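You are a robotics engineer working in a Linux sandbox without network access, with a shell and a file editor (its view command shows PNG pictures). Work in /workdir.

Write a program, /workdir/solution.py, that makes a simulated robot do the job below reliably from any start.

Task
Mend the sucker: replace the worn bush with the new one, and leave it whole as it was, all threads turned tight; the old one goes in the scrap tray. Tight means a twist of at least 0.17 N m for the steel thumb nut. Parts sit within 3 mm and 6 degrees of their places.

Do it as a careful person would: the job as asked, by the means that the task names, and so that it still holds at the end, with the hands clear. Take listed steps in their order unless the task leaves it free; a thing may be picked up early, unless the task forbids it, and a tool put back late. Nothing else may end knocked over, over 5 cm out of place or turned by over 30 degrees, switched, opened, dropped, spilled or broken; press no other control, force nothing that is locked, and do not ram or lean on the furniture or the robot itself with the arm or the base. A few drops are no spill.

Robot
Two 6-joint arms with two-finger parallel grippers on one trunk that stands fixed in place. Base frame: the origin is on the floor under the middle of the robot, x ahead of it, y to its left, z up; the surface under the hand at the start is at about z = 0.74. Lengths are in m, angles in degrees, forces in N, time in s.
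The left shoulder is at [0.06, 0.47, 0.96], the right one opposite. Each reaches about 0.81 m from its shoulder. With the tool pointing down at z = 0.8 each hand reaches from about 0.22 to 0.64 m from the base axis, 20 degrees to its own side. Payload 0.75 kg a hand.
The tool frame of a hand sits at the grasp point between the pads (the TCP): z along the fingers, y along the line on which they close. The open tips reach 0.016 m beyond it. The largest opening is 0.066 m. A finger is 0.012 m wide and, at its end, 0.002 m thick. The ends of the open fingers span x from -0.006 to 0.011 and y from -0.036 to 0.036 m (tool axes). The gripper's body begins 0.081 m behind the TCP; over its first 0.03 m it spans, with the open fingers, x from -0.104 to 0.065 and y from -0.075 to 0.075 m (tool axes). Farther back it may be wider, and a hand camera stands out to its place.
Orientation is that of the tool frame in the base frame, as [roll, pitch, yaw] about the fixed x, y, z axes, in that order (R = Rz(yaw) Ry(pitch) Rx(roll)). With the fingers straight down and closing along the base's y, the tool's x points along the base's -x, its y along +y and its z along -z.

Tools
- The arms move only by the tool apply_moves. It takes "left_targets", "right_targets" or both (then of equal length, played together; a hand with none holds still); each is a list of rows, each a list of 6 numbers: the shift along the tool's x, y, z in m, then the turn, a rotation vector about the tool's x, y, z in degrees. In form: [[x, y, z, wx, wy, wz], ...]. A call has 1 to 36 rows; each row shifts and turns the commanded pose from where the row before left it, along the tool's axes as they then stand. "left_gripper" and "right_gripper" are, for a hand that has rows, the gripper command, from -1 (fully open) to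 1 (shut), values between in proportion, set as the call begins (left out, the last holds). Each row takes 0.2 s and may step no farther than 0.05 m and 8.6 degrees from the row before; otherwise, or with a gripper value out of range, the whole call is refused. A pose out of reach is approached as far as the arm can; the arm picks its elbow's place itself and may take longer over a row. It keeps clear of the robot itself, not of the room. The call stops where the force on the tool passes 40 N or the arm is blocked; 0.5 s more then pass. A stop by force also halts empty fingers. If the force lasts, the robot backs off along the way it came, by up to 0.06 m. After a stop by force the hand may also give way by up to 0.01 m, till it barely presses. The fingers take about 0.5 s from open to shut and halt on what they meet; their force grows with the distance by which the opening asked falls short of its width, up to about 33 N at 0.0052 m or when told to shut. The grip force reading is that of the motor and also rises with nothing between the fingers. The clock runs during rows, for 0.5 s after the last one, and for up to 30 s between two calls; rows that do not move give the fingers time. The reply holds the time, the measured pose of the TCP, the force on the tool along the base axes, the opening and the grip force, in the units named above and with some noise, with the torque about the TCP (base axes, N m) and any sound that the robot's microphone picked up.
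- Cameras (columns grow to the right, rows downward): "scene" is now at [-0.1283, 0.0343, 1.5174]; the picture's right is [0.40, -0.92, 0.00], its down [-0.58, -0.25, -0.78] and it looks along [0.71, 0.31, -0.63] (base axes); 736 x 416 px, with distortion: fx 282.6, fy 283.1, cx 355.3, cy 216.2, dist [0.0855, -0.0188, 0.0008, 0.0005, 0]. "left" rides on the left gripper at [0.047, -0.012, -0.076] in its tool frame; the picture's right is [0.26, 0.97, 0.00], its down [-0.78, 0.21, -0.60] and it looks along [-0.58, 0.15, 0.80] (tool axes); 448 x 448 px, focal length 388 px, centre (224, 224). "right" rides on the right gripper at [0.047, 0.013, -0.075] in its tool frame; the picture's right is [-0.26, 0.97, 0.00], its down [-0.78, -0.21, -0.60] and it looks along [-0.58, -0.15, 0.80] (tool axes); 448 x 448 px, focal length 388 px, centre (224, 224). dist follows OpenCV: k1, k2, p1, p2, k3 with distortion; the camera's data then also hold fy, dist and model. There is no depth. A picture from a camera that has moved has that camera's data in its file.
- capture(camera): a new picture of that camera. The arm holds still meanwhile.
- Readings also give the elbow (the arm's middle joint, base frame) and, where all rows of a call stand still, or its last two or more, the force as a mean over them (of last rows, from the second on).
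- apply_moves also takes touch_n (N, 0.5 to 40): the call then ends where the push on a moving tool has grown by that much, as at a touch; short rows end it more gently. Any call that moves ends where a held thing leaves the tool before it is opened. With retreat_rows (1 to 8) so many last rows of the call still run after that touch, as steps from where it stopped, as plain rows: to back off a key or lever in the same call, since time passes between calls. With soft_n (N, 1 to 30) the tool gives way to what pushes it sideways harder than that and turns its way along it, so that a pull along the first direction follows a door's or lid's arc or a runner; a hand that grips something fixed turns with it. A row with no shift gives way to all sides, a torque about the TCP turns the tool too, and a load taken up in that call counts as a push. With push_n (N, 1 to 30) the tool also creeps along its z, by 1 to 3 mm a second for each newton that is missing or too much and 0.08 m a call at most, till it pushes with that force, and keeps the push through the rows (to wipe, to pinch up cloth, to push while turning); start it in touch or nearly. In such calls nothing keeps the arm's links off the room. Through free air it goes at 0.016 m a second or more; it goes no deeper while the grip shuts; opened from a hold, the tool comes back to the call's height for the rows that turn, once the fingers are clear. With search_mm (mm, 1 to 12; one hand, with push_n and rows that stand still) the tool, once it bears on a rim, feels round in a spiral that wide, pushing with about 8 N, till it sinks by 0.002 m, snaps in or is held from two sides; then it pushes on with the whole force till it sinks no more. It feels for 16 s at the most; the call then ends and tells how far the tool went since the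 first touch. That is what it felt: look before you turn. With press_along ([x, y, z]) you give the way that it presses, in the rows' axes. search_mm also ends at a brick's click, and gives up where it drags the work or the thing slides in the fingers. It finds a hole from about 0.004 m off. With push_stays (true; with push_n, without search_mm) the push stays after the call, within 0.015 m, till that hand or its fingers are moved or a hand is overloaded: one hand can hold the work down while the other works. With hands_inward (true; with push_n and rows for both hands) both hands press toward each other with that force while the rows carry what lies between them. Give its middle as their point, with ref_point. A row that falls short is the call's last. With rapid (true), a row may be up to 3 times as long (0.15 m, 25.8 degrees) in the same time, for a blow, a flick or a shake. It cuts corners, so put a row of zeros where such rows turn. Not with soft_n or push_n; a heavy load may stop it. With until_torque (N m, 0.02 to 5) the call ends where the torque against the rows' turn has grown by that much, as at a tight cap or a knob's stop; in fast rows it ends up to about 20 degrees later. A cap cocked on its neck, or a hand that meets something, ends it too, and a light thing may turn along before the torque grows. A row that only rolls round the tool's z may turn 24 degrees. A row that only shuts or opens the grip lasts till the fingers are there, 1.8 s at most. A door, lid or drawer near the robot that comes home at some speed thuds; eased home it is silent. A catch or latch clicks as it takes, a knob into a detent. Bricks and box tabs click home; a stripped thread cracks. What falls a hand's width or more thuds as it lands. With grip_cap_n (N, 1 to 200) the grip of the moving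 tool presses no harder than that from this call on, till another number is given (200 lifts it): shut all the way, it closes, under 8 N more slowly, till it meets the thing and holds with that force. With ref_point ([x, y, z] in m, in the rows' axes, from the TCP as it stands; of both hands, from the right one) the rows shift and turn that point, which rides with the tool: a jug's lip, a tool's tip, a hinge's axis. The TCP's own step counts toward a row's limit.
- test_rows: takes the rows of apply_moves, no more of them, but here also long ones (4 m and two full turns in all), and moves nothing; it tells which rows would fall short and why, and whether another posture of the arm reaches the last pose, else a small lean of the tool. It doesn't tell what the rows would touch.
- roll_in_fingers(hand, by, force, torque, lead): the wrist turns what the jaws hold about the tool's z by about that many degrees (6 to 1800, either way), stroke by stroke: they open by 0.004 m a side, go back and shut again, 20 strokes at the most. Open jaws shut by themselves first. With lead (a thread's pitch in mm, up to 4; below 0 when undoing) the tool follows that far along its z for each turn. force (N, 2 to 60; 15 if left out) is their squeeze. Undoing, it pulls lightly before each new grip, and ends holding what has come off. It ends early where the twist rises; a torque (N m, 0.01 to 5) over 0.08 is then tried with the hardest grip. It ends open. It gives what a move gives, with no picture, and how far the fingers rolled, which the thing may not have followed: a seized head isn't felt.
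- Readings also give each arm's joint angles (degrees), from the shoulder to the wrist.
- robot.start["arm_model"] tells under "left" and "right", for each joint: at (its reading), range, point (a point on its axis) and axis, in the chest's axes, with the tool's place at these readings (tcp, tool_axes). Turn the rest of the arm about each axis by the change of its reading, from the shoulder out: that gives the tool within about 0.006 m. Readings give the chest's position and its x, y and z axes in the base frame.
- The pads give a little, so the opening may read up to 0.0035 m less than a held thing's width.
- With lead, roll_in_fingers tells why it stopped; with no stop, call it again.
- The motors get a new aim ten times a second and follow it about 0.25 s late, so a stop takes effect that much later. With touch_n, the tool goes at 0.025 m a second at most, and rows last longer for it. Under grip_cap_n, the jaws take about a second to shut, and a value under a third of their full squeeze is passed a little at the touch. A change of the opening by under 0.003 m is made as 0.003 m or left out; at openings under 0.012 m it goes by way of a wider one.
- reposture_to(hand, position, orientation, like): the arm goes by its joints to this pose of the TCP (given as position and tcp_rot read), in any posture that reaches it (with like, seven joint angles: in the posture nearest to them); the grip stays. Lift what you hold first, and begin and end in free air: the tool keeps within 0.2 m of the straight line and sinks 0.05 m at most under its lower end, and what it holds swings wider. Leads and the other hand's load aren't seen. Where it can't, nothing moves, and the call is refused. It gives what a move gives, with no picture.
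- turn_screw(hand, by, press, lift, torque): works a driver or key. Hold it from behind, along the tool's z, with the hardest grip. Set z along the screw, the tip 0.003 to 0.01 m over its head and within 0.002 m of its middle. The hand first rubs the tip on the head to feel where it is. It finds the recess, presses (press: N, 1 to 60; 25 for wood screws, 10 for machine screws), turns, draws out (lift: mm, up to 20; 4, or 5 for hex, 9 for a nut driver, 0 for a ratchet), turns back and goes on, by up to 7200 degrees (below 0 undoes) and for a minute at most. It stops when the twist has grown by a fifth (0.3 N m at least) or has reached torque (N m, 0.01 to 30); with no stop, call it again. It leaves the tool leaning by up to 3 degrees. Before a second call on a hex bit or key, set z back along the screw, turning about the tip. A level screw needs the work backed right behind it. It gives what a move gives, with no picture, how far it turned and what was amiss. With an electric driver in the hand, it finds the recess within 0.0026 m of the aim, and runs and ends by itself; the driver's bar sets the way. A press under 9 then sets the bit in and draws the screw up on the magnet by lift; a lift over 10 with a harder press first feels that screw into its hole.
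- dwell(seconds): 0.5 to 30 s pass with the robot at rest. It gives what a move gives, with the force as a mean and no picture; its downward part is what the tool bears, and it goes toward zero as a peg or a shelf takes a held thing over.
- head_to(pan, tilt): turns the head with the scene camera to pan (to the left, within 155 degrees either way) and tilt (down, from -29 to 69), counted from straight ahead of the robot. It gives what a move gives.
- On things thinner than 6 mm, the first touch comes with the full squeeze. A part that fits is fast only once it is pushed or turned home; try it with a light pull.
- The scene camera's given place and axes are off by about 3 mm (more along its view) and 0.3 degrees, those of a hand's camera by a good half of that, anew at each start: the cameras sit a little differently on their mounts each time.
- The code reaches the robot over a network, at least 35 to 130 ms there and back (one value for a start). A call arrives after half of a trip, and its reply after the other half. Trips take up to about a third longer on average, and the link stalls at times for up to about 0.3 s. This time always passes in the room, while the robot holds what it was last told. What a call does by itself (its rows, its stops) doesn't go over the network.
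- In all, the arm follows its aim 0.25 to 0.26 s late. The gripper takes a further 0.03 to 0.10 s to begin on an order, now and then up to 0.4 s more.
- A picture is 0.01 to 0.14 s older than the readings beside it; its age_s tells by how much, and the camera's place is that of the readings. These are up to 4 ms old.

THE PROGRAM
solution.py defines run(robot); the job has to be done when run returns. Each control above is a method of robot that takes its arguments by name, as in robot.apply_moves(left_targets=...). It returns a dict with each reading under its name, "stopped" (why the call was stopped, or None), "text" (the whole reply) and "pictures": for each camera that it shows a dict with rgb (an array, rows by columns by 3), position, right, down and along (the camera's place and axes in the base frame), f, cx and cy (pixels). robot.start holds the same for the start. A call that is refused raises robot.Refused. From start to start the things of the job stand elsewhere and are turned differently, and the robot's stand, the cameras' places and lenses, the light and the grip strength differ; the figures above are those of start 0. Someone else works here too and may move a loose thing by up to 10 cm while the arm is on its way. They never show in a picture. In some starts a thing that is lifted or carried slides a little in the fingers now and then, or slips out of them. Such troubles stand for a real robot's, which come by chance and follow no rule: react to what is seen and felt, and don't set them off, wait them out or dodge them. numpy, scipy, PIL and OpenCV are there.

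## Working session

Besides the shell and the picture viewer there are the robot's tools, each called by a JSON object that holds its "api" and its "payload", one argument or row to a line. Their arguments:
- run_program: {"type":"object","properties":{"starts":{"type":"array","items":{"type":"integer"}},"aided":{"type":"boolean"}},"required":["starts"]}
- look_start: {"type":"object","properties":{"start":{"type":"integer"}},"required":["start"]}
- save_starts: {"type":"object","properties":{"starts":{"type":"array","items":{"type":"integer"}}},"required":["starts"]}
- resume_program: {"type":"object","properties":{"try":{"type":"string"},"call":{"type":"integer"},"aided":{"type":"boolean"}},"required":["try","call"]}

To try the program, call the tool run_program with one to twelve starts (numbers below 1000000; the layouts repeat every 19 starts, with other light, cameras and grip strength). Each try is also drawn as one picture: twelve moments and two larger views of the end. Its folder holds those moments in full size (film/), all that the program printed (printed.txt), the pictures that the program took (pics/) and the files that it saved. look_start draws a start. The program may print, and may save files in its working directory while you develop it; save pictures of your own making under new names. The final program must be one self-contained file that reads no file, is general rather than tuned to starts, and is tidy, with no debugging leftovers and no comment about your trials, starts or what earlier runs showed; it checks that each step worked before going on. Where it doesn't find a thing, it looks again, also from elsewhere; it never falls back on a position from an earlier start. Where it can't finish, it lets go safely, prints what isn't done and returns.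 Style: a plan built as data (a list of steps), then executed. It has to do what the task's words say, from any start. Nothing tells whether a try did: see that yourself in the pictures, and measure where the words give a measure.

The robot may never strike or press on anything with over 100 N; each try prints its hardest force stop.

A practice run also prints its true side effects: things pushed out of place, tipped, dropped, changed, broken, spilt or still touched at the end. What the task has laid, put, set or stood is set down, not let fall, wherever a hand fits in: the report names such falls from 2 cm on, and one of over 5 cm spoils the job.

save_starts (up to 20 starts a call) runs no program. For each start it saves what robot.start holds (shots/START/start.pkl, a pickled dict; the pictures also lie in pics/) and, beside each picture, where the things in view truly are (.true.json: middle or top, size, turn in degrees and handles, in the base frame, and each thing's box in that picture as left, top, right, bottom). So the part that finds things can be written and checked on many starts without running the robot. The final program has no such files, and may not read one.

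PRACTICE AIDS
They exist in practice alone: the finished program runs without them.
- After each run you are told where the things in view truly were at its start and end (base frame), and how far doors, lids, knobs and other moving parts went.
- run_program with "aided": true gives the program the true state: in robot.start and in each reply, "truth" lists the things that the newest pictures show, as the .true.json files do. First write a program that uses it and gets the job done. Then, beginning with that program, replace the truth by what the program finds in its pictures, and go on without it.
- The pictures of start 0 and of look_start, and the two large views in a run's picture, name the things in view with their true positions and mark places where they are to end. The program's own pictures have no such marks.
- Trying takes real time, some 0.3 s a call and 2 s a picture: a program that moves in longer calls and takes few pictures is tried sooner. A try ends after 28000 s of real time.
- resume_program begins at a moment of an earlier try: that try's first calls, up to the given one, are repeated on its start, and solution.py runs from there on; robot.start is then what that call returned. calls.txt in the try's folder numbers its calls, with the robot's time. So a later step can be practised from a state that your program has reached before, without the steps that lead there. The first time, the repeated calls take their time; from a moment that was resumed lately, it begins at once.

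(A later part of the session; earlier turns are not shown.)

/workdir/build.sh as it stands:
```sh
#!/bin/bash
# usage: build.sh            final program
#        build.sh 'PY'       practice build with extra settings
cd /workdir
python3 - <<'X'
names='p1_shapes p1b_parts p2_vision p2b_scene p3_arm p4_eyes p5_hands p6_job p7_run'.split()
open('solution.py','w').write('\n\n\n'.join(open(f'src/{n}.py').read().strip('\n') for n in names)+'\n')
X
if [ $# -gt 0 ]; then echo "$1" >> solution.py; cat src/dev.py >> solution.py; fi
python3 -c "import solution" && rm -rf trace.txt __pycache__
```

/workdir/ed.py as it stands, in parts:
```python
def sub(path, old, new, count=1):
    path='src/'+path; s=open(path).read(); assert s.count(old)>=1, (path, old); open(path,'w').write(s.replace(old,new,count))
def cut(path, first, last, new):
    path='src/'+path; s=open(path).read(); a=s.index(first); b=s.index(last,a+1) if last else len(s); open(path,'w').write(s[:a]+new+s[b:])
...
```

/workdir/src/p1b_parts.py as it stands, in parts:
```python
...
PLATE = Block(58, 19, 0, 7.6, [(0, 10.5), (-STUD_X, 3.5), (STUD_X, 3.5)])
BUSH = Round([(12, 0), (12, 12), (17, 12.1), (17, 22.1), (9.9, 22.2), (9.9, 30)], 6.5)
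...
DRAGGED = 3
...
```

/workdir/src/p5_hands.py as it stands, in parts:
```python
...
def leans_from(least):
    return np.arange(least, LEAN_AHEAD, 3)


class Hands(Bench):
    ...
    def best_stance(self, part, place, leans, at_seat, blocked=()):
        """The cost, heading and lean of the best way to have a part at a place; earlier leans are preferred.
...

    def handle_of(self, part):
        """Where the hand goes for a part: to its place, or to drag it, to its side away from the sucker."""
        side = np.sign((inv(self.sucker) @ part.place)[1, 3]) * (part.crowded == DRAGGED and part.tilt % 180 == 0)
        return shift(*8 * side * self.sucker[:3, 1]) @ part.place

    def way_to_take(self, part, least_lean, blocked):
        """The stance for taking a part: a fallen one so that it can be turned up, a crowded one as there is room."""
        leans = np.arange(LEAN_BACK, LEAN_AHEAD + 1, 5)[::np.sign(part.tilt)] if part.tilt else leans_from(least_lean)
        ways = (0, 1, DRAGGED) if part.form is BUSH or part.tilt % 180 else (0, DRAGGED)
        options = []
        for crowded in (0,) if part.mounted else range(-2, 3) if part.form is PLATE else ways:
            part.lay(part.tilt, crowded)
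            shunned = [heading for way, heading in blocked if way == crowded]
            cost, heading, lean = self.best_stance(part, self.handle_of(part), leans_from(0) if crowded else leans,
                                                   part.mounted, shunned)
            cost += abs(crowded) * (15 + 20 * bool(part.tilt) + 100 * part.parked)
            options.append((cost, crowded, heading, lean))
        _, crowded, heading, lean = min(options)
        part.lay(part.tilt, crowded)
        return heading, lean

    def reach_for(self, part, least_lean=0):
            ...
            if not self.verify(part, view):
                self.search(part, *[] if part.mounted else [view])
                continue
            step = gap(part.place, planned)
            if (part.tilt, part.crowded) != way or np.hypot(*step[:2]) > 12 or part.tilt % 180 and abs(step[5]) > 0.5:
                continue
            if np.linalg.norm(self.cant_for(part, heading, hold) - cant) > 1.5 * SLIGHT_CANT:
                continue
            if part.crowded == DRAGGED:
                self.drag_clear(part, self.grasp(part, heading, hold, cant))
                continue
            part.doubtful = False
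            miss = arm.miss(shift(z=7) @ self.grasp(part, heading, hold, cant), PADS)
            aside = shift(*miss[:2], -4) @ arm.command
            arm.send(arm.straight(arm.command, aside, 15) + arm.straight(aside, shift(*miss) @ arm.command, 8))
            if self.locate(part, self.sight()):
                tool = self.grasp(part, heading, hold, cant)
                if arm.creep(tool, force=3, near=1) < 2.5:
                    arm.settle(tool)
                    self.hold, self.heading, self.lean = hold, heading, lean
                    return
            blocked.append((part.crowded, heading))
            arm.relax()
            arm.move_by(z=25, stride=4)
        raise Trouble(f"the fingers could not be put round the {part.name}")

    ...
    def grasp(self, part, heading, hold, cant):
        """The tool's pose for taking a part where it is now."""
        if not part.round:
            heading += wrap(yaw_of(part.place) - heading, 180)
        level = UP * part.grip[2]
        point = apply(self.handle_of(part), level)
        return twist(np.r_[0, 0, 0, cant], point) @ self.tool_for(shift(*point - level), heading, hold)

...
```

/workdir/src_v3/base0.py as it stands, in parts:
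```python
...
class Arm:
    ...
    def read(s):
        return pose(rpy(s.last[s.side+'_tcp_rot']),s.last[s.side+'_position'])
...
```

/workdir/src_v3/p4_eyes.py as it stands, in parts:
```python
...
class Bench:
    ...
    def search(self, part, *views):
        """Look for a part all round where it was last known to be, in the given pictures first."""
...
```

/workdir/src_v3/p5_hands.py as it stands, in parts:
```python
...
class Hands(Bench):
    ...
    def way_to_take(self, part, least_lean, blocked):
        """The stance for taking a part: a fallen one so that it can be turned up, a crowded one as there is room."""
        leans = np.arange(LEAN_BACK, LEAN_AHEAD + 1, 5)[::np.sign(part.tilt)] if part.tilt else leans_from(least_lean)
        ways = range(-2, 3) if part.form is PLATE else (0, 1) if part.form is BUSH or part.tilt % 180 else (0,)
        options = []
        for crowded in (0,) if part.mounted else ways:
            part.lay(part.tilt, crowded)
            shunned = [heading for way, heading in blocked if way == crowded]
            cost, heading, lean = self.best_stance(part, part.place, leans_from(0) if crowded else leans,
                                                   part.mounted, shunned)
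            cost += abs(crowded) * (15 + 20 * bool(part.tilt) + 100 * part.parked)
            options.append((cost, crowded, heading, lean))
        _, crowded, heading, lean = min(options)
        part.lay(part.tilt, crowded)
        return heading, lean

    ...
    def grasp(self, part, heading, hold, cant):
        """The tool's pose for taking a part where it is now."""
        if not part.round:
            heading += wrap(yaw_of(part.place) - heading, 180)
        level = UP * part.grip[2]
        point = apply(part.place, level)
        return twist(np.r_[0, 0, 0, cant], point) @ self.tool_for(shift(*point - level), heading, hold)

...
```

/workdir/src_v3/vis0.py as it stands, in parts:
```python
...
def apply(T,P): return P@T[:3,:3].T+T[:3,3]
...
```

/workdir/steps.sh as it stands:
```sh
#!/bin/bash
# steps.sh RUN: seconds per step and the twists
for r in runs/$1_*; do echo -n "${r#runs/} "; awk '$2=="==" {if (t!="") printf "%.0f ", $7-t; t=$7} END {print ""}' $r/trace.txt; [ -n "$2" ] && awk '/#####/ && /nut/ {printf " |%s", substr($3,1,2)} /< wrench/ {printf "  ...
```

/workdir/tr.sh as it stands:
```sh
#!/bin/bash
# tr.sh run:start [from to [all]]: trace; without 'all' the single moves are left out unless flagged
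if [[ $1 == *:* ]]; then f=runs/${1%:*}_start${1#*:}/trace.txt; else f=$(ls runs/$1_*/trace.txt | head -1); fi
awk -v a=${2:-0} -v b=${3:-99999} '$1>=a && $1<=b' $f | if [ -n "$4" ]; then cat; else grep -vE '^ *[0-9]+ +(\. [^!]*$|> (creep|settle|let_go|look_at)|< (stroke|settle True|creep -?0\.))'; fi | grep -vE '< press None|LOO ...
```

```bash
cd /workdir && ./tr.sh 086:3 100 260 | grep -E "True|way_to|RAISED|drag|press" | cut -c1-140 | head -40;  ./tr.sh 086:4 83 180 | grep -E "True|way_to|RAISED|drag|press" | cut -c1-140 | head -12
```

```text
103 < scan ring True 0.81/90 foot [-33.6 38.7 -1.1] mid [-33.6 38.7] tilt 0.2 | true [-34 39] foot 0 tilt 0
103 < way_to_take (-98.40,30) crowded 3
106 < scan ring True 0.85/107 foot [-34.3 38.4 -0.2] mid [-34.3 38.4] tilt 0.6 | true [-34 39] foot 0 tilt 0
106 > drag_clear ring @[-39.8 47.4 28.3]
122 > press 3 14 [11.97 32.89 0]
125 < way_to_take (17.03,6) crowded 0
135 < scan ring True REST -90 0.82/108 foot [-36.9 36.7 -0.2] mid [-36.9 36.8] tilt 0.5 | true [-37 38] foot 0 tilt 90
135 < way_to_take (6.38,6) crowded 1
152 < scan ring True REST -90 0.69/107 foot [-244.4 204.1 -0.4] mid [-244.5 204.1] tilt 0.4 
152 < way_to_take (-8.54,36) crowded 1
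154 < locate ring True REST -90 0.49/106 foot [-241.9 205.4 -0.5] mid [-242 205.4] tilt 1.2 
177 < scan ring True REST -90 0.98/64 foot [-40.1 62.8 0.1] mid [-40.1 62.8] tilt 0.0 
177 < way_to_take (-7.11,12) crowded 3
211 < scan ring True 0.81/150 foot [-43.5 122.1 -0.1] mid [-43.5 122.1] tilt 0.1 
211 < way_to_take (-34.32,30) crowded 0
237 < scan ring True REST -90 0.73/67 foot [5.6 11.2 67.3] mid [5.6 11.2] tilt 0.2 
237 < way_to_take (-35.81,6) crowded 1
239 < locate ring True REST -90 0.64/95 foot [6.3 16.2 67.6] mid [6.5 16.2] tilt 1.0 
241 < locate ring True REST -90 0.38/91 foot [6.5 16.3 66.7] mid [6.4 16.4] tilt 1.0 | true [-37 38] foot 0 tilt 90
250 STEP RAISED the fingers missed the ring
256 < way_to_take (-35.60,9) crowded 1
258 < locate ring True REST -90 0.50/71 foot [6.2 16.7 65.6] mid [6.1 16.7] tilt 0.3 
108 < scan ring True REST -90 0.96/56 foot [72.6 20.7 0] mid [72.6 20.7] tilt 0.0 
108 < way_to_take (-43.55,15) crowded 1
125 < scan ring True REST -90 0.73/108 foot [-136.4 218.1 2.4] mid [-136.4 218.1] tilt 0.2 
125 < way_to_take (-12.53,39) crowded 1
127 < locate ring True REST -90 0.45/107 foot [-136 218.3 2.8] mid [-136.2 218.3] tilt 1.0 
146 < scan ring True 0.89/142 foot [66.6 109.4 2] mid [66.6 109.4] tilt 0.2 
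146 < way_to_take (-46.24,36) crowded 0
171 < scan ring True REST -90 0.71/74 foot [2.3 10.3 67.5] mid [2.3 10.3] tilt 0.1 
171 < way_to_take (-31.08,0) crowded 1
174 < locate ring True REST -90 0.43/79 foot [2 10.5 65.7] mid [2.1 10.5] tilt 0.4 | true [10 39] foot -1 tilt 90
```

```bash
cd /workdir && python3 - <<'E'
from ed import *
cut(H,"    def handle_of(self, part):","    def way_to_take","")
sub(H,"self.best_stance(part, self.handle_of(part), leans_from(0) if crowded else leans,","self.best_stance(part, part.place, leans_from(0) if crowded else leans,")
sub(H,"apply(self.handle_of(part), level)","apply(part.place, level)")
sub(H,'''        ways = (0, 1, DRAGGED) if part.form is BUSH or part.tilt % 180 else (0, DRAGGED)
        options = []
        for crowded in (0,) if part.mounted else range(-2, 3) if part.form is PLATE else ways:
''','''        ways = {PLATE: range(-2, 3), BUSH: (0, 1)}.get(part.form, (0, 1, DRAGGED) if part.tilt % 180 else (0, DRAGGED))
        options = []
        for crowded in (0,) if part.mounted else ways:
''')
sub(H,'''            if part.crowded == DRAGGED:
                self.drag_clear''','''            tried.append((part.crowded, heading))
            if part.crowded == DRAGGED:
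                self.drag_clear''')
sub(H,'''            blocked.append((part.crowded, heading))
''','')
s=open('src/p5_hands.py').read().replace('blocked','tried').replace("Headings at which the hand has been tried are shunned.","Headings that have been tried in vain are shunned.")
open('src/p5_hands.py','w').write(s)
E
sed -n 26,135p src/p5_hands.py | grep -n "tried\|shunned"; ./build.sh 'TRIES=5'
```

```text
8:    def best_stance(self, part, place, leans, at_seat, tried=()):
12:        Headings that have been tried in vain are shunned. A fallen part is laid down
39:                cost += 25 * sum(abs(heading - other) < 6 for other in tried)
48:    def way_to_take(self, part, least_lean, tried):
55:            shunned = [heading for way, heading in tried if way == crowded]
57:                                                   part.mounted, shunned)
66:        arm, tried = self.arm, []
68:            heading, lean = self.way_to_take(part, least_lean, tried)
83:            tried.append((part.crowded, heading))
```

{"api": "run_program", "payload": {
  "starts": [269,270,271,272,273,274,275,276,277,278,279,280]
}}

```text
start 269: the program ran to its end; ended at 1780 s after 1300 calls; force stops 0; side effects: none; picture: runs/087_start269/film.png
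truly, at the start (base frame, m): sucker piston middle [0.54, 0.12, 0.802], turned -90.0 degrees; new bush middle [0.574, 0.238, 0.755], turned -24.0 degrees; blue cover plate middle [0.54, 0.12, 0.804], turned -90.0 degrees; white spacer ring middle [0.54, 0.12, 0.832], turned -90.0 degrees; steel thumb nut middle [0.54, 0.165, 0.814], turned -90.0 degrees; steel thumb nut middle [0.54, 0.075, 0.814], turned -90.0 degrees; red sucker cup middle [0.54, 0.12, 0.847], turned -90.0 degrees; worn bush middle [0.54, 0.12, 0.793], turned -90.0 degrees; scrap tray top [0.27, -0.16, 0.744], turned -101.0 degrees; scrap tray middle [0.27, -0.16, 0.752], turned -101.0 degrees
truly, at the end (base frame, m): sucker piston middle [0.54, 0.12, 0.802], turned -94.0 degrees; new bush middle [0.54, 0.119, 0.793], turned 36.0 degrees; blue cover plate middle [0.54, 0.121, 0.804], turned -90.0 degrees; white spacer ring middle [0.541, 0.12, 0.832], turned -90.0 degrees; steel thumb nut middle [0.54, 0.165, 0.814], turned 96.0 degrees; steel thumb nut middle [0.54, 0.075, 0.814], turned 13.0 degrees; red sucker cup middle [0.54, 0.12, 0.847], turned -91.0 degrees; worn bush middle [0.272, -0.163, 0.759], turned -104.0 degrees; scrap tray top [0.27, -0.16, 0.744], turned -101.0 degrees; scrap tray middle [0.27, -0.16, 0.752], turned -101.0 degrees
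[355] unscrew second nut: the part has left the fingers
[527] put on new bush: the part has left the fingers
[864] screw on first nut: the part has left the fingers
[920] screw on first nut: the part has left the fingers
The sucker is mended, and the worn bush is in the scrap tray.

calls 1300 pictures 161 real 1649 clock 1780.4

start 270: the program ran to its end; ended at 1448 s after 1063 calls; force stops 0; side effects: none; picture: runs/087_start270/film.png
truly, at the start (base frame, m): new bush middle [0.662, 0.236, 0.755], turned -79.0 degrees; blue cover plate middle [0.54, 0.17, 0.804], turned -90.0 degrees; steel thumb nut middle [0.54, 0.215, 0.814], turned -90.0 degrees; steel thumb nut middle [0.54, 0.125, 0.814], turned -90.0 degrees; red sucker cup middle [0.54, 0.17, 0.847], turned -90.0 degrees; scrap tray top [0.27, -0.11, 0.744], turned -101.0 degrees; scrap tray middle [0.27, -0.11, 0.752], turned -101.0 degrees
truly, at the end (base frame, m): sucker piston middle [0.54, 0.17, 0.802], turned -84.0 degrees; new bush middle [0.54, 0.17, 0.793], turned -127.0 degrees; blue cover plate middle [0.539, 0.17, 0.804], turned -90.0 degrees; white spacer ring middle [0.54, 0.17, 0.832], turned -84.0 degrees; steel thumb nut middle [0.54, 0.215, 0.814], turned -132.0 degrees; steel thumb nut middle [0.54, 0.125, 0.814], turned -106.0 degrees; red sucker cup middle [0.54, 0.17, 0.847], turned -89.0 degrees; worn bush middle [0.274, -0.109, 0.759], turned -118.0 degrees; scrap tray top [0.27, -0.11, 0.744], turned -101.0 degrees; scrap tray middle [0.27, -0.11, 0.752], turned -101.0 degrees
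The sucker is mended, and the worn bush is in the scrap tray.

calls 1063 pictures 124 real 1360 clock 1447.9

start 271: the program ran to its end; ended at 1392 s after 1058 calls; force stops 3, the hardest at 40 N; side effects: none; picture: runs/087_start271/film.png
truly, at the start (base frame, m): sucker piston middle [0.54, 0.17, 0.802], turned -90.0 degrees; new bush middle [0.608, 0.408, 0.755], turned 48.0 degrees; blue cover plate middle [0.54, 0.17, 0.804], turned -90.0 degrees; white spacer ring middle [0.54, 0.17, 0.832], turned -90.0 degrees; steel thumb nut middle [0.54, 0.215, 0.814], turned -90.0 degrees; steel thumb nut middle [0.54, 0.125, 0.814], turned -90.0 degrees; red sucker cup middle [0.54, 0.17, 0.847], turned -90.0 degrees; worn bush middle [0.54, 0.17, 0.793], turned -90.0 degrees; scrap tray top [0.27, -0.11, 0.744], turned -101.0 degrees; scrap tray middle [0.27, -0.11, 0.752], turned -101.0 degrees
truly, at the end (base frame, m): sucker piston middle [0.54, 0.17, 0.802], turned -87.0 degrees; new bush middle [0.54, 0.17, 0.793], turned 18.0 degrees; blue cover plate middle [0.539, 0.17, 0.804], turned -90.0 degrees; white spacer ring middle [0.541, 0.17, 0.832], turned -90.0 degrees; steel thumb nut middle [0.54, 0.215, 0.814], turned -127.0 degrees; steel thumb nut middle [0.54, 0.125, 0.814], turned 35.0 degrees; red sucker cup middle [0.54, 0.17, 0.847], turned -89.0 degrees; worn bush middle [0.272, -0.107, 0.759], turned -115.0 degrees; scrap tray top [0.27, -0.11, 0.744], turned -101.0 degrees; scrap tray middle [0.27, -0.11, 0.752], turned -101.0 degrees
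[381] unscrew second nut: the part has left the fingers
The sucker is mended, and the worn bush is in the scrap tray.

calls 1058 pictures 119 real 1318 clock 1392.0

start 272: the program ran to its end; ended at 1387 s after 1054 calls; force stops 0; side effects: none; picture: runs/087_start272/film.png
truly, at the start (base frame, m): sucker piston middle [0.54, 0.17, 0.802], turned -90.0 degrees; new bush middle [0.599, 0.261, 0.755], turned -88.0 degrees; blue cover plate middle [0.54, 0.17, 0.804], turned -90.0 degrees; white spacer ring middle [0.54, 0.17, 0.832], turned -90.0 degrees; steel thumb nut middle [0.54, 0.215, 0.814], turned -90.0 degrees; steel thumb nut middle [0.54, 0.125, 0.814], turned -90.0 degrees; red sucker cup middle [0.54, 0.17, 0.847], turned -90.0 degrees; worn bush middle [0.54, 0.17, 0.793], turned -90.0 degrees; scrap tray top [0.27, -0.11, 0.744], turned -101.0 degrees; scrap tray middle [0.27, -0.11, 0.752], turned -101.0 degrees
truly, at the end (base frame, m): sucker piston middle [0.54, 0.17, 0.802], turned -88.0 degrees; new bush middle [0.54, 0.17, 0.793], turned -109.0 degrees; blue cover plate middle [0.541, 0.17, 0.804], turned -90.0 degrees; white spacer ring middle [0.541, 0.169, 0.832], turned -94.0 degrees; steel thumb nut middle [0.54, 0.215, 0.814], turned -131.0 degrees; steel thumb nut middle [0.54, 0.125, 0.814], turned -80.0 degrees; red sucker cup middle [0.54, 0.17, 0.847], turned -88.0 degrees; worn bush middle [0.265, -0.108, 0.759], turned -118.0 degrees; scrap tray top [0.27, -0.11, 0.744], turned -101.0 degrees; scrap tray middle [0.27, -0.11, 0.752], turned -101.0 degrees
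The sucker is mended, and the worn bush is in the scrap tray.

calls 1054 pictures 116 real 1319 clock 1387.3

start 273: the program ran to its end; ended at 1525 s after 1082 calls; force stops 0; side effects: none; picture: runs/087_start273/film.png
truly, at the start (base frame, m): blue cover plate middle [0.54, 0.17, 0.804], turned -90.0 degrees; white spacer ring middle [0.54, 0.17, 0.832], turned -90.0 degrees; steel thumb nut middle [0.54, 0.215, 0.814], turned -90.0 degrees; steel thumb nut middle [0.54, 0.125, 0.814], turned -90.0 degrees; red sucker cup middle [0.54, 0.17, 0.847], turned -90.0 degrees; worn bush middle [0.54, 0.17, 0.793], turned -90.0 degrees; scrap tray top [0.27, -0.11, 0.744], turned -101.0 degrees; scrap tray middle [0.27, -0.11, 0.752], turned -101.0 degrees
truly, at the end (base frame, m): sucker piston middle [0.54, 0.17, 0.802], turned -88.0 degrees; new bush middle [0.541, 0.17, 0.793], turned 54.0 degrees; blue cover plate middle [0.54, 0.169, 0.804], turned -90.0 degrees; white spacer ring middle [0.54, 0.17, 0.832], turned -90.0 degrees; steel thumb nut middle [0.54, 0.215, 0.814], turned -131.0 degrees; steel thumb nut middle [0.54, 0.125, 0.814], turned -62.0 degrees; red sucker cup middle [0.54, 0.17, 0.847], turned -90.0 degrees; worn bush middle [0.266, -0.109, 0.759], turned -118.0 degrees; scrap tray top [0.27, -0.11, 0.744], turned -101.0 degrees; scrap tray middle [0.27, -0.11, 0.752], turned -101.0 degrees
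The sucker is mended, and the worn bush is in the scrap tray.

calls 1082 pictures 118 real 1409 clock 1525.2

start 274: the program ran to its end; ended at 1545 s after 1184 calls; force stops 3, the hardest at 40 N; side effects: none; picture: runs/087_start274/film.png
truly, at the start (base frame, m): sucker piston middle [0.54, 0.12, 0.802], turned -90.0 degrees; new bush middle [0.472, 0.101, 0.755], turned 139.0 degrees; blue cover plate middle [0.54, 0.12, 0.804], turned -90.0 degrees; white spacer ring middle [0.54, 0.12, 0.832], turned -90.0 degrees; steel thumb nut middle [0.54, 0.165, 0.814], turned -90.0 degrees; steel thumb nut middle [0.54, 0.075, 0.814], turned -90.0 degrees; red sucker cup middle [0.54, 0.12, 0.847], turned -90.0 degrees; worn bush middle [0.54, 0.12, 0.793], turned -90.0 degrees; scrap tray top [0.27, -0.16, 0.744], turned -101.0 degrees; scrap tray middle [0.27, -0.16, 0.752], turned -101.0 degrees
truly, at the end (base frame, m): sucker piston middle [0.54, 0.12, 0.802], turned -94.0 degrees; new bush middle [0.54, 0.12, 0.793], turned 126.0 degrees; blue cover plate middle [0.539, 0.12, 0.804], turned -90.0 degrees; white spacer ring middle [0.54, 0.12, 0.832], turned -92.0 degrees; steel thumb nut middle [0.54, 0.165, 0.814], turned -88.0 degrees; steel thumb nut middle [0.54, 0.075, 0.814], turned -106.0 degrees; red sucker cup middle [0.54, 0.12, 0.847], turned -91.0 degrees; worn bush middle [0.27, -0.16, 0.759], turned -106.0 degrees; scrap tray top [0.27, -0.16, 0.744], turned -101.0 degrees; scrap tray middle [0.27, -0.16, 0.752], turned -101.0 degrees
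[965] screw on first nut: the fingers have come off the first nut
The sucker is mended, and the worn bush is in the scrap tray.

calls 1184 pictures 120 real 1438 clock 1544.7

start 275: the program ran to its end; ended at 1317 s after 1008 calls; force stops 0; side effects: none; picture: runs/087_start275/film.png
truly, at the start (base frame, m): new bush middle [0.372, 0.324, 0.755], turned 66.0 degrees; blue cover plate middle [0.58, 0.255, 0.804], turned -45.0 degrees; steel thumb nut middle [0.548, 0.286, 0.814], turned -45.0 degrees; steel thumb nut middle [0.612, 0.223, 0.814], turned -45.0 degrees; red sucker cup middle [0.58, 0.255, 0.847], turned -45.0 degrees; scrap tray top [0.587, -0.134, 0.744], turned -56.0 degrees; leaflet middle [0.809, 0.366, 0.873], turned -47.0 degrees; scrap tray middle [0.587, -0.134, 0.752], turned -56.0 degrees
truly, at the end (base frame, m): sucker piston middle [0.58, 0.254, 0.802], turned -33.0 degrees; new bush middle [0.58, 0.254, 0.793], turned 69.0 degrees; blue cover plate middle [0.579, 0.255, 0.804], turned -46.0 degrees; white spacer ring middle [0.58, 0.254, 0.832], turned -31.0 degrees; steel thumb nut middle [0.548, 0.286, 0.814], turned -80.0 degrees; steel thumb nut middle [0.612, 0.223, 0.814], turned -65.0 degrees; red sucker cup middle [0.58, 0.254, 0.847], turned -46.0 degrees; worn bush middle [0.59, -0.135, 0.759], turned -106.0 degrees; scrap tray top [0.587, -0.134, 0.744], turned -56.0 degrees; scrap tray middle [0.587, -0.134, 0.752], turned -56.0 degrees
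The sucker is mended, and the worn bush is in the scrap tray.

calls 1008 pictures 120 real 1257 clock 1316.5

start 276: the program ran to its end; ended at 1393 s after 1046 calls; force stops 0; side effects: none; picture: runs/087_start276/film.png
truly, at the start (base frame, m): sucker piston middle [0.54, 0.17, 0.802], turned -90.0 degrees; new bush middle [0.644, 0.201, 0.755], turned 26.0 degrees; blue cover plate middle [0.54, 0.17, 0.804], turned -90.0 degrees; white spacer ring middle [0.54, 0.17, 0.832], turned -90.0 degrees; steel thumb nut middle [0.54, 0.215, 0.814], turned -90.0 degrees; steel thumb nut middle [0.54, 0.125, 0.814], turned -90.0 degrees; red sucker cup middle [0.54, 0.17, 0.847], turned -90.0 degrees; worn bush middle [0.54, 0.17, 0.793], turned -90.0 degrees; scrap tray top [0.27, -0.11, 0.744], turned -101.0 degrees; scrap tray middle [0.27, -0.11, 0.752], turned -101.0 degrees
truly, at the end (base frame, m): sucker piston middle [0.54, 0.17, 0.802], turned -90.0 degrees; new bush middle [0.54, 0.17, 0.793], turned -5.0 degrees; blue cover plate middle [0.54, 0.171, 0.804], turned -90.0 degrees; white spacer ring middle [0.54, 0.17, 0.832], turned -89.0 degrees; steel thumb nut middle [0.54, 0.215, 0.814], turned -139.0 degrees; steel thumb nut middle [0.54, 0.125, 0.814], turned -77.0 degrees; red sucker cup middle [0.54, 0.17, 0.847], turned -89.0 degrees; worn bush middle [0.269, -0.112, 0.759], turned -118.0 degrees; scrap tray top [0.27, -0.11, 0.744], turned -101.0 degrees; scrap tray middle [0.27, -0.11, 0.752], turned -101.0 degrees
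The sucker is mended, and the worn bush is in the scrap tray.

calls 1046 pictures 112 real 1309 clock 1392.6

start 277: the program ran to its end; ended at 1455 s after 1064 calls; force stops 0; side effects: none; picture: runs/087_start277/film.png
truly, at the start (base frame, m): sucker piston middle [0.54, 0.17, 0.802], turned -90.0 degrees; new bush middle [0.601, 0.119, 0.755], turned 163.0 degrees; blue cover plate middle [0.54, 0.17, 0.804], turned -90.0 degrees; white spacer ring middle [0.54, 0.17, 0.832], turned -90.0 degrees; steel thumb nut middle [0.54, 0.215, 0.814], turned -90.0 degrees; steel thumb nut middle [0.54, 0.125, 0.814], turned -90.0 degrees; red sucker cup middle [0.54, 0.17, 0.847], turned -90.0 degrees; worn bush middle [0.54, 0.17, 0.793], turned -90.0 degrees; scrap tray top [0.27, -0.11, 0.744], turned -101.0 degrees; scrap tray middle [0.27, -0.11, 0.752], turned -101.0 degrees
truly, at the end (base frame, m): sucker piston middle [0.54, 0.17, 0.802], turned -91.0 degrees; new bush middle [0.54, 0.17, 0.793], turned -172.0 degrees; blue cover plate middle [0.539, 0.17, 0.804], turned -90.0 degrees; white spacer ring middle [0.54, 0.17, 0.832], turned -91.0 degrees; steel thumb nut middle [0.54, 0.215, 0.814], turned -131.0 degrees; steel thumb nut middle [0.54, 0.125, 0.814], turned -106.0 degrees; red sucker cup middle [0.54, 0.17, 0.847], turned -88.0 degrees; worn bush middle [0.269, -0.106, 0.759], turned -120.0 degrees; scrap tray top [0.27, -0.11, 0.744], turned -101.0 degrees; scrap tray middle [0.27, -0.11, 0.752], turned -101.0 degrees
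The sucker is mended, and the worn bush is in the scrap tray.

calls 1064 pictures 119 real 1351 clock 1454.7

start 278: the program ran to its end; ended at 1555 s after 1188 calls; force stops 2, the hardest at 40 N; side effects: none; picture: runs/087_start278/film.png
truly, at the start (base frame, m): sucker piston middle [0.54, 0.12, 0.802], turned -90.0 degrees; new bush middle [0.555, 0.252, 0.755], turned 111.0 degrees; blue cover plate middle [0.54, 0.12, 0.804], turned -90.0 degrees; white spacer ring middle [0.54, 0.12, 0.832], turned -90.0 degrees; steel thumb nut middle [0.54, 0.165, 0.814], turned -90.0 degrees; steel thumb nut middle [0.54, 0.075, 0.814], turned -90.0 degrees; red sucker cup middle [0.54, 0.12, 0.847], turned -90.0 degrees; worn bush middle [0.54, 0.12, 0.793], turned -90.0 degrees; scrap tray top [0.27, -0.16, 0.744], turned -101.0 degrees; scrap tray middle [0.27, -0.16, 0.752], turned -101.0 degrees
truly, at the end (base frame, m): sucker piston middle [0.54, 0.12, 0.802], turned -98.0 degrees; new bush middle [0.54, 0.119, 0.793], turned 108.0 degrees; blue cover plate middle [0.54, 0.12, 0.804], turned -90.0 degrees; white spacer ring middle [0.54, 0.12, 0.832], turned -92.0 degrees; steel thumb nut middle [0.54, 0.165, 0.814], turned -173.0 degrees; steel thumb nut middle [0.54, 0.075, 0.814], turned -77.0 degrees; red sucker cup middle [0.54, 0.12, 0.847], turned -91.0 degrees; worn bush middle [0.266, -0.162, 0.759], turned -107.0 degrees; scrap tray top [0.27, -0.16, 0.744], turned -101.0 degrees; scrap tray middle [0.27, -0.16, 0.752], turned -101.0 degrees
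[283] unscrew first nut: the part has left the fingers
The sucker is mended, and the worn bush is in the scrap tray.

calls 1188 pictures 138 real 1469 clock 1554.7

start 279: the program ran to its end; ended at 1459 s after 1036 calls; force stops 1, the hardest at 40 N; side effects: none; picture: runs/087_start279/film.png
truly, at the start (base frame, m): new bush middle [0.492, 0.171, 0.755], turned -142.0 degrees; blue cover plate middle [0.59, 0.22, 0.804], turned -90.0 degrees; steel thumb nut middle [0.59, 0.265, 0.814], turned -90.0 degrees; steel thumb nut middle [0.59, 0.175, 0.814], turned -90.0 degrees; red sucker cup middle [0.59, 0.22, 0.847], turned -90.0 degrees; scrap tray top [0.32, -0.06, 0.744], turned -101.0 degrees; scrap tray middle [0.32, -0.06, 0.752], turned -101.0 degrees
truly, at the end (base frame, m): sucker piston middle [0.59, 0.22, 0.802], turned -82.0 degrees; new bush middle [0.59, 0.219, 0.793], turned -141.0 degrees; blue cover plate middle [0.59, 0.22, 0.804], turned -90.0 degrees; white spacer ring middle [0.59, 0.22, 0.832], turned -99.0 degrees; steel thumb nut middle [0.59, 0.265, 0.814], turned -154.0 degrees; steel thumb nut middle [0.59, 0.175, 0.814], turned -106.0 degrees; red sucker cup middle [0.59, 0.22, 0.847], turned -103.0 degrees; worn bush middle [0.325, -0.06, 0.759], turned -111.0 degrees; scrap tray top [0.32, -0.06, 0.744], turned -101.0 degrees; scrap tray middle [0.32, -0.06, 0.752], turned -101.0 degrees
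The sucker is mended, and the worn bush is in the scrap tray.

calls 1036 pictures 109 real 1361 clock 1458.5

start 280: the program ran to its end; ended at 1259 s after 985 calls; force stops 0; side effects: none; picture: runs/087_start280/film.png
truly, at the start (base frame, m): new bush middle [0.331, 0.201, 0.755], turned -157.0 degrees; blue cover plate middle [0.509, 0.255, 0.804], turned -45.0 degrees; steel thumb nut middle [0.477, 0.286, 0.814], turned -45.0 degrees; steel thumb nut middle [0.541, 0.223, 0.814], turned -45.0 degrees; red sucker cup middle [0.509, 0.255, 0.847], turned -45.0 degrees; worn bush middle [0.509, 0.255, 0.793], turned -45.0 degrees; scrap tray top [0.516, -0.134, 0.744], turned -56.0 degrees; scrap tray middle [0.516, -0.134, 0.752], turned -56.0 degrees; leaflet middle [0.726, 0.406, 0.873], turned -46.0 degrees
truly, at the end (base frame, m): sucker piston middle [0.509, 0.255, 0.802], turned -40.0 degrees; new bush middle [0.509, 0.255, 0.793], turned -135.0 degrees; blue cover plate middle [0.509, 0.254, 0.804], turned -45.0 degrees; white spacer ring middle [0.509, 0.254, 0.832], turned -52.0 degrees; steel thumb nut middle [0.477, 0.286, 0.814], turned -82.0 degrees; steel thumb nut middle [0.541, 0.223, 0.814], turned -73.0 degrees; red sucker cup middle [0.509, 0.255, 0.847], turned -37.0 degrees; worn bush middle [0.513, -0.135, 0.759], turned -100.0 degrees; scrap tray top [0.516, -0.134, 0.744], turned -56.0 degrees; scrap tray middle [0.516, -0.134, 0.752], turned -56.0 degrees; leaflet middle [0.726, 0.406, 0.873], turned -46.0 degrees
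The sucker is mended, and the worn bush is in the scrap tray.

calls 985 pictures 123 real 1191 clock 1258.8
```

```bash
cd /workdir && cp -r src src_v4 && ./tr.sh 087:274 948 972 all | cut -c1-135; ./steps.sh 087 1 | grep -v start | cut -c1-200
```

```text
949 pads [-45.7 0.4 74.2] hd -114 lag [0 0 0.1 0.1 0.5 0.6] eff -0.3 w 22.6 g 13 F [2 -1 0] Tz 0.0 tw 0.05 
949 < stroke -45 45 rise 1.5
950 pads [-44.2 -1.7 72.5] hd -25 lag [0 0.3 0.3 0 -0.4 -0.2] eff 2.7 w 32.8 g 0 F [17 -10 -2] Tz 0.03 tw -0.01 
950 > creep @[-43.5 0.5 89.2] force=2 stride=2 near=2
951 pads [-44.3 -1.7 74] hd -25 lag [0 0.7 0.3 0 -0.2 -0.2] eff 5.9 w 32.8 g 0 F [17 -12 -4] Tz 0.02 tw -0.01 
952 pads [-44.4 -1.8 75.4] hd -25 lag [0 1.1 0.1 -0.1 0.3 -0.1] eff 8.5 w 32.8 g 0 F [1 -2 -7] Tz 0.01 tw -0.01 
952 < creep 1.75
952 > settle @[-43.5 0.5 89.2] tries=4
954 pads [-47 1.2 74.9] hd -114 lag [-0.1 0 0 -0.1 0.2 0.6] eff 0.1 w 22.6 g 12 F [8 -5 2] Tz 0.01 tw 0.05 
954 < stroke -45 45 rise 1.2
955 pads [-44.3 -1 75.4] hd -25 lag [0 0.3 -0.2 0 0.1 -0.4] eff 2.1 w 32.8 g 0 F [-2 1 -2] Tz -0.01 tw -0.03 
956 pads [-45.6 0.4 74.7] hd -114 lag [0 0.2 0 0.1 0.3 0.6] eff 1.6 w 22.6 g 13 F [2 -2 0] Tz 0.0 tw 0.04 
956 < stroke -45 45 rise 1.0
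957 pads [-44.4 -1.7 75.1] hd -25 lag [0 0.2 -0.1 -0.1 0.2 -0.4] eff 1.7 w 32.8 g 0 F [-1 1 -2] Tz -0.03 tw -0.05 
958 pads [-46.2 0.4 74.6] hd -114 lag [0 0.2 -0.1 0.1 0.4 0.6] eff 1.7 w 22.6 g 13 F [-4 3 -0] Tz 0.02 tw 0.06 
958 < stroke -45 45 rise 0.8
959 pads [-44.9 -1.9 74.1] hd -25 lag [0 0.2 0 0 0.2 -0.2] eff 1.9 w 32.8 g 0 F [-6 4 -3] Tz -0.03 tw -0.03 
960 pads [-46.4 0.7 74.4] hd -114 lag [-0.1 0.2 -0.2 0.1 0.5 0.7] eff 2.0 w 22.6 g 12 F [-3 2 1] Tz 0.07 tw 0.09 
960 < stroke -45 45 rise 0.5
961 pads [-44.6 -1.4 73.7] hd -25 lag [0 0.2 0.1 0 -0.1 -0.5] eff 1.5 w 32.8 g 0 F [-2 1 -3] Tz -0.06 tw -0.07 
962 pads [-46.2 0.5 73.7] hd -114 lag [0 0.1 0.1 0.1 0.2 0.6] eff 1.2 w 22.6 g 13 F [-17 12 0] Tz 0.02 tw 0.06 
962 < stroke -45 45 rise 0.2
964 pads [-45.4 -2.8 74] hd -25 lag [0 0.1 0.1 -0.1 0.4 -0.4] eff 1.1 w 32.8 g 0 F [-7 4 -3] Tz 0.02 tw -0.02 
965 pads [-54.3 4.2 73.1] hd -113 lag [-0.8 0 0.4 -0.3 0.2 0.8] eff 0.3 w 21.1 g 6 F [11 -4 1] Tz 0.12 tw 0.17 
965 < stroke RAISED Trouble the fingers have come off the first nut
965 STEP RAISED the fingers have come off the first nut
965 > recover
967 pads [-54.4 4.5 73] hd -113 lag [0 0 0.1 0 -0.1 -0.1] eff -0.3 w 35.9 g 0 F [10 -7 2] Tz 0.0 tw -0.01 
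968 pads [-54.7 4.1 141.7] hd -113 lag [0 1.1 1.1 -0.1 -0.8 0.1] eff 8.8 w 35.9 g 0 F [3 -2 -7] Tz 0.03 tw 0.02 
968 ##### screw_on first nut
968 > reach_for first nut
968 < way_to_take (-74.67,3) crowded 0
969 pads [-47.7 1.1 100.2] hd -75 lag [-0.2 -0.2 -1 -0.1 0.5 -0.3] eff -2.0 w 38.6 g 0 F [3 -2 4] Tz -0.07 tw -0.05 
970 < sight 0.54/518 corr [0 0.1 -0.6] [0.1 0.1 -0.1]
970 < locate first nut True 0.71/110 foot [-44.7 0.6 67.8] mid [-44.8 0.6] tilt 0.7 
971 pads [-44.1 -0.1 82] hd -75 lag [-0.2 -0.3 -0.7 -0.1 0.3 -0.2] eff -2.7 w 38.6 g 0 F [2 0 4] Tz -0.04 tw -0.02 
972 < sight 0.51/477 corr [0.2 -0.2 0.6] [0 0.2 0]
972 < locate first nut True 0.63/110 foot [-44.6 0.4 67.6] mid [-44.6 0.5] tilt 0.9 
972 > creep @[-43.3 0.9 87.2] force=3 near=1
 |lo 11 |lo 16 2 |un |un |un |sc 28 |sc |sc |sc 33 |ti 31 24 27 |ti 30 43
 |lo 15 5 |lo 16 3 |un |un |sc 26 |sc 27 |ti 27 37 |ti 28 32
 |lo 17 6 |lo 16 0 |un |un |un |sc 28 |sc 35 |ti 31 27 |ti 30 29
 |lo 17 1 |lo 23 4 |un |un |sc 25 |sc 28 |ti 24 36 |ti 33 29
 |lo 21 11 2 |lo 18 4 |un |un |sc 32 |sc 31 |ti 27 31 |ti 27 26
 |lo 13 6 |lo 22 5 |un |un |sc 29 |sc |sc 26 |ti 28 30 |ti 31 31
 |lo 12 6 |lo 39 38 1 |un |un |sc 31 |sc 32 |ti 20 32 |ti 35 30
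 |lo 18 12 7 |lo 36 31 7 |un |un |sc 32 |sc 28 |ti 23 39 |ti 33 36
 |lo 13 4 |lo 18 7 |un |un |sc 28 |sc 27 |ti 23 28 |ti 30 28
 |lo 13 9 |lo 28 4 |un |un |un |sc 25 |sc 38 |ti 26 32 |ti 32 35
 |lo 16 5 |lo 15 0 |un |un |sc 31 |sc 33 |ti 22 28 |ti 32 28
 |lo 15 0 |lo 18 0 |un |un |sc 26 |sc 31 |ti 21 35 |ti 30 33
```

```bash
cd /workdir && cat > t52.py <<'E'
import sys,glob,re
for f in sorted(sum((glob.glob(f'runs/{r}_start*/trace.txt') for r in sys.argv[1:]),[])):
    L=open(f).read().split('\n')
    for i,l in enumerate(L):
        if 'STEP RAISED the part has left' in l:
            step=[x for x in L[:i] if '#####' in x][-1].split('##### ')[1]
            at=[x for x in L[:i] if '. foot' in x][-1];at=re.search(r'foot \[(.*?)\]',at)[1].split()
            via=[x for x in L[i-5:i] if 'RAISED' in x][0].split()[2]
            land=None
            for x in L[i:]:
                m=re.search(r'< (scan|locate) .*? True +(REST -?\d+)?.*foot \[(.*?)\]',x)
                if m: land=[round(float(v)) for v in m[3].split()],m[2] or ''
                if '> creep' in x or '== ' in x: break
            print(f[5:17].replace('_start',':'),step[:20],via[:6],[round(float(v)) for v in at],'->',*(land or ['?']))
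E
python3 t52.py 056 060 082 083 087 | sed 's/, /,/g'
```

```text
056:138 take_off plate set_do [-152,-43,149] -> [-150,-28,-1] 
056:200 put_on new bush carry_ [-50,-196,22] -> [-50,-198,0] 
056:200 put_on plate creep [-236,-119,9] -> [-249,-116,0] 
060:215 screw_on first nut creep [-125,-144,16] -> [-126,-144,0] 
060:217 take_off plate creep [6,1,84] -> [1,0,60] 
060:217 screw_on second nut carry_ [-38,-161,82] -> [-40,-164,0] 
060:217 screw_on first nut carry_ [-131,-144,82] -> [-155,-122,0] 
060:222 put_on plate carry_ [-226,-112,109] -> [-224,-114,0] Traceback (most recent call last):
  File "/workdir/t52.py", line 8, in <module>
    via=[x for x in L[i-5:i] if 'RAISED' in x][0].split()[2]
        ~~~~~~~~~~~~~~~~~~~~~~~~~~~~~~~~~~~~~~^^^
IndexError: list index out of range
```

```bash
cd /workdir && sed -i "s/if 'RAISED' in x\]\[0\]/if 'RAISED' in x][0]/; s/L\[i-5:i\]/L[i-5:i+1]/" t52.py && python3 t52.py 060 062 082 083 087 | sed 's/, /,/g' | tail -n +6
```

```text
082:253 scrap worn bush RAISED [173,-115,150] -> [200,-284,0] REST -132
082:255 unscrew second nut creep [48,9,99] -> [45,-1,75] 
082:258 scrap worn bush RAISED [52,-26,142] -> [-14,-21,50] REST -90
083:262 scrap worn bush creep [2,1,120] -> [0,0,40] 
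083:263 put_on plate carry_ [66,-194,146] -> [60,-210,1] 
083:264 unscrew first nut set_do [-44,2,131] -> [40,68,0] REST 90
083:264 scrap worn bush creep [2,3,68] -> [1,1,49] 
083:267 scrap worn bush creep [0,0,118] -> [24,3,50] REST 67
087:269 unscrew second nut creep [50,8,99] -> [47,-1,73] 
087:269 put_on new bush carry_ [-115,38,80] -> [-94,10,0] REST -90
087:269 screw_on first nut carry_ [-48,0,138] -> [-150,13,0] REST -180
087:269 screw_on first nut set_do [-117,-181,96] -> [-141,-120,1] REST -180
087:271 unscrew second nut set_do [49,3,91] -> [118,3,-1] 
087:278 unscrew first nut set_do [-59,-146,143] -> [-89,-139,0] REST 90
```

```bash
cd /workdir && ./build.sh 'TRIES=5;SEED=77;CHANCE=0.6;NEARDROP={"first nut","second nut","ring","cup","new bush","worn bush"}'
```

```text
(no output)
```

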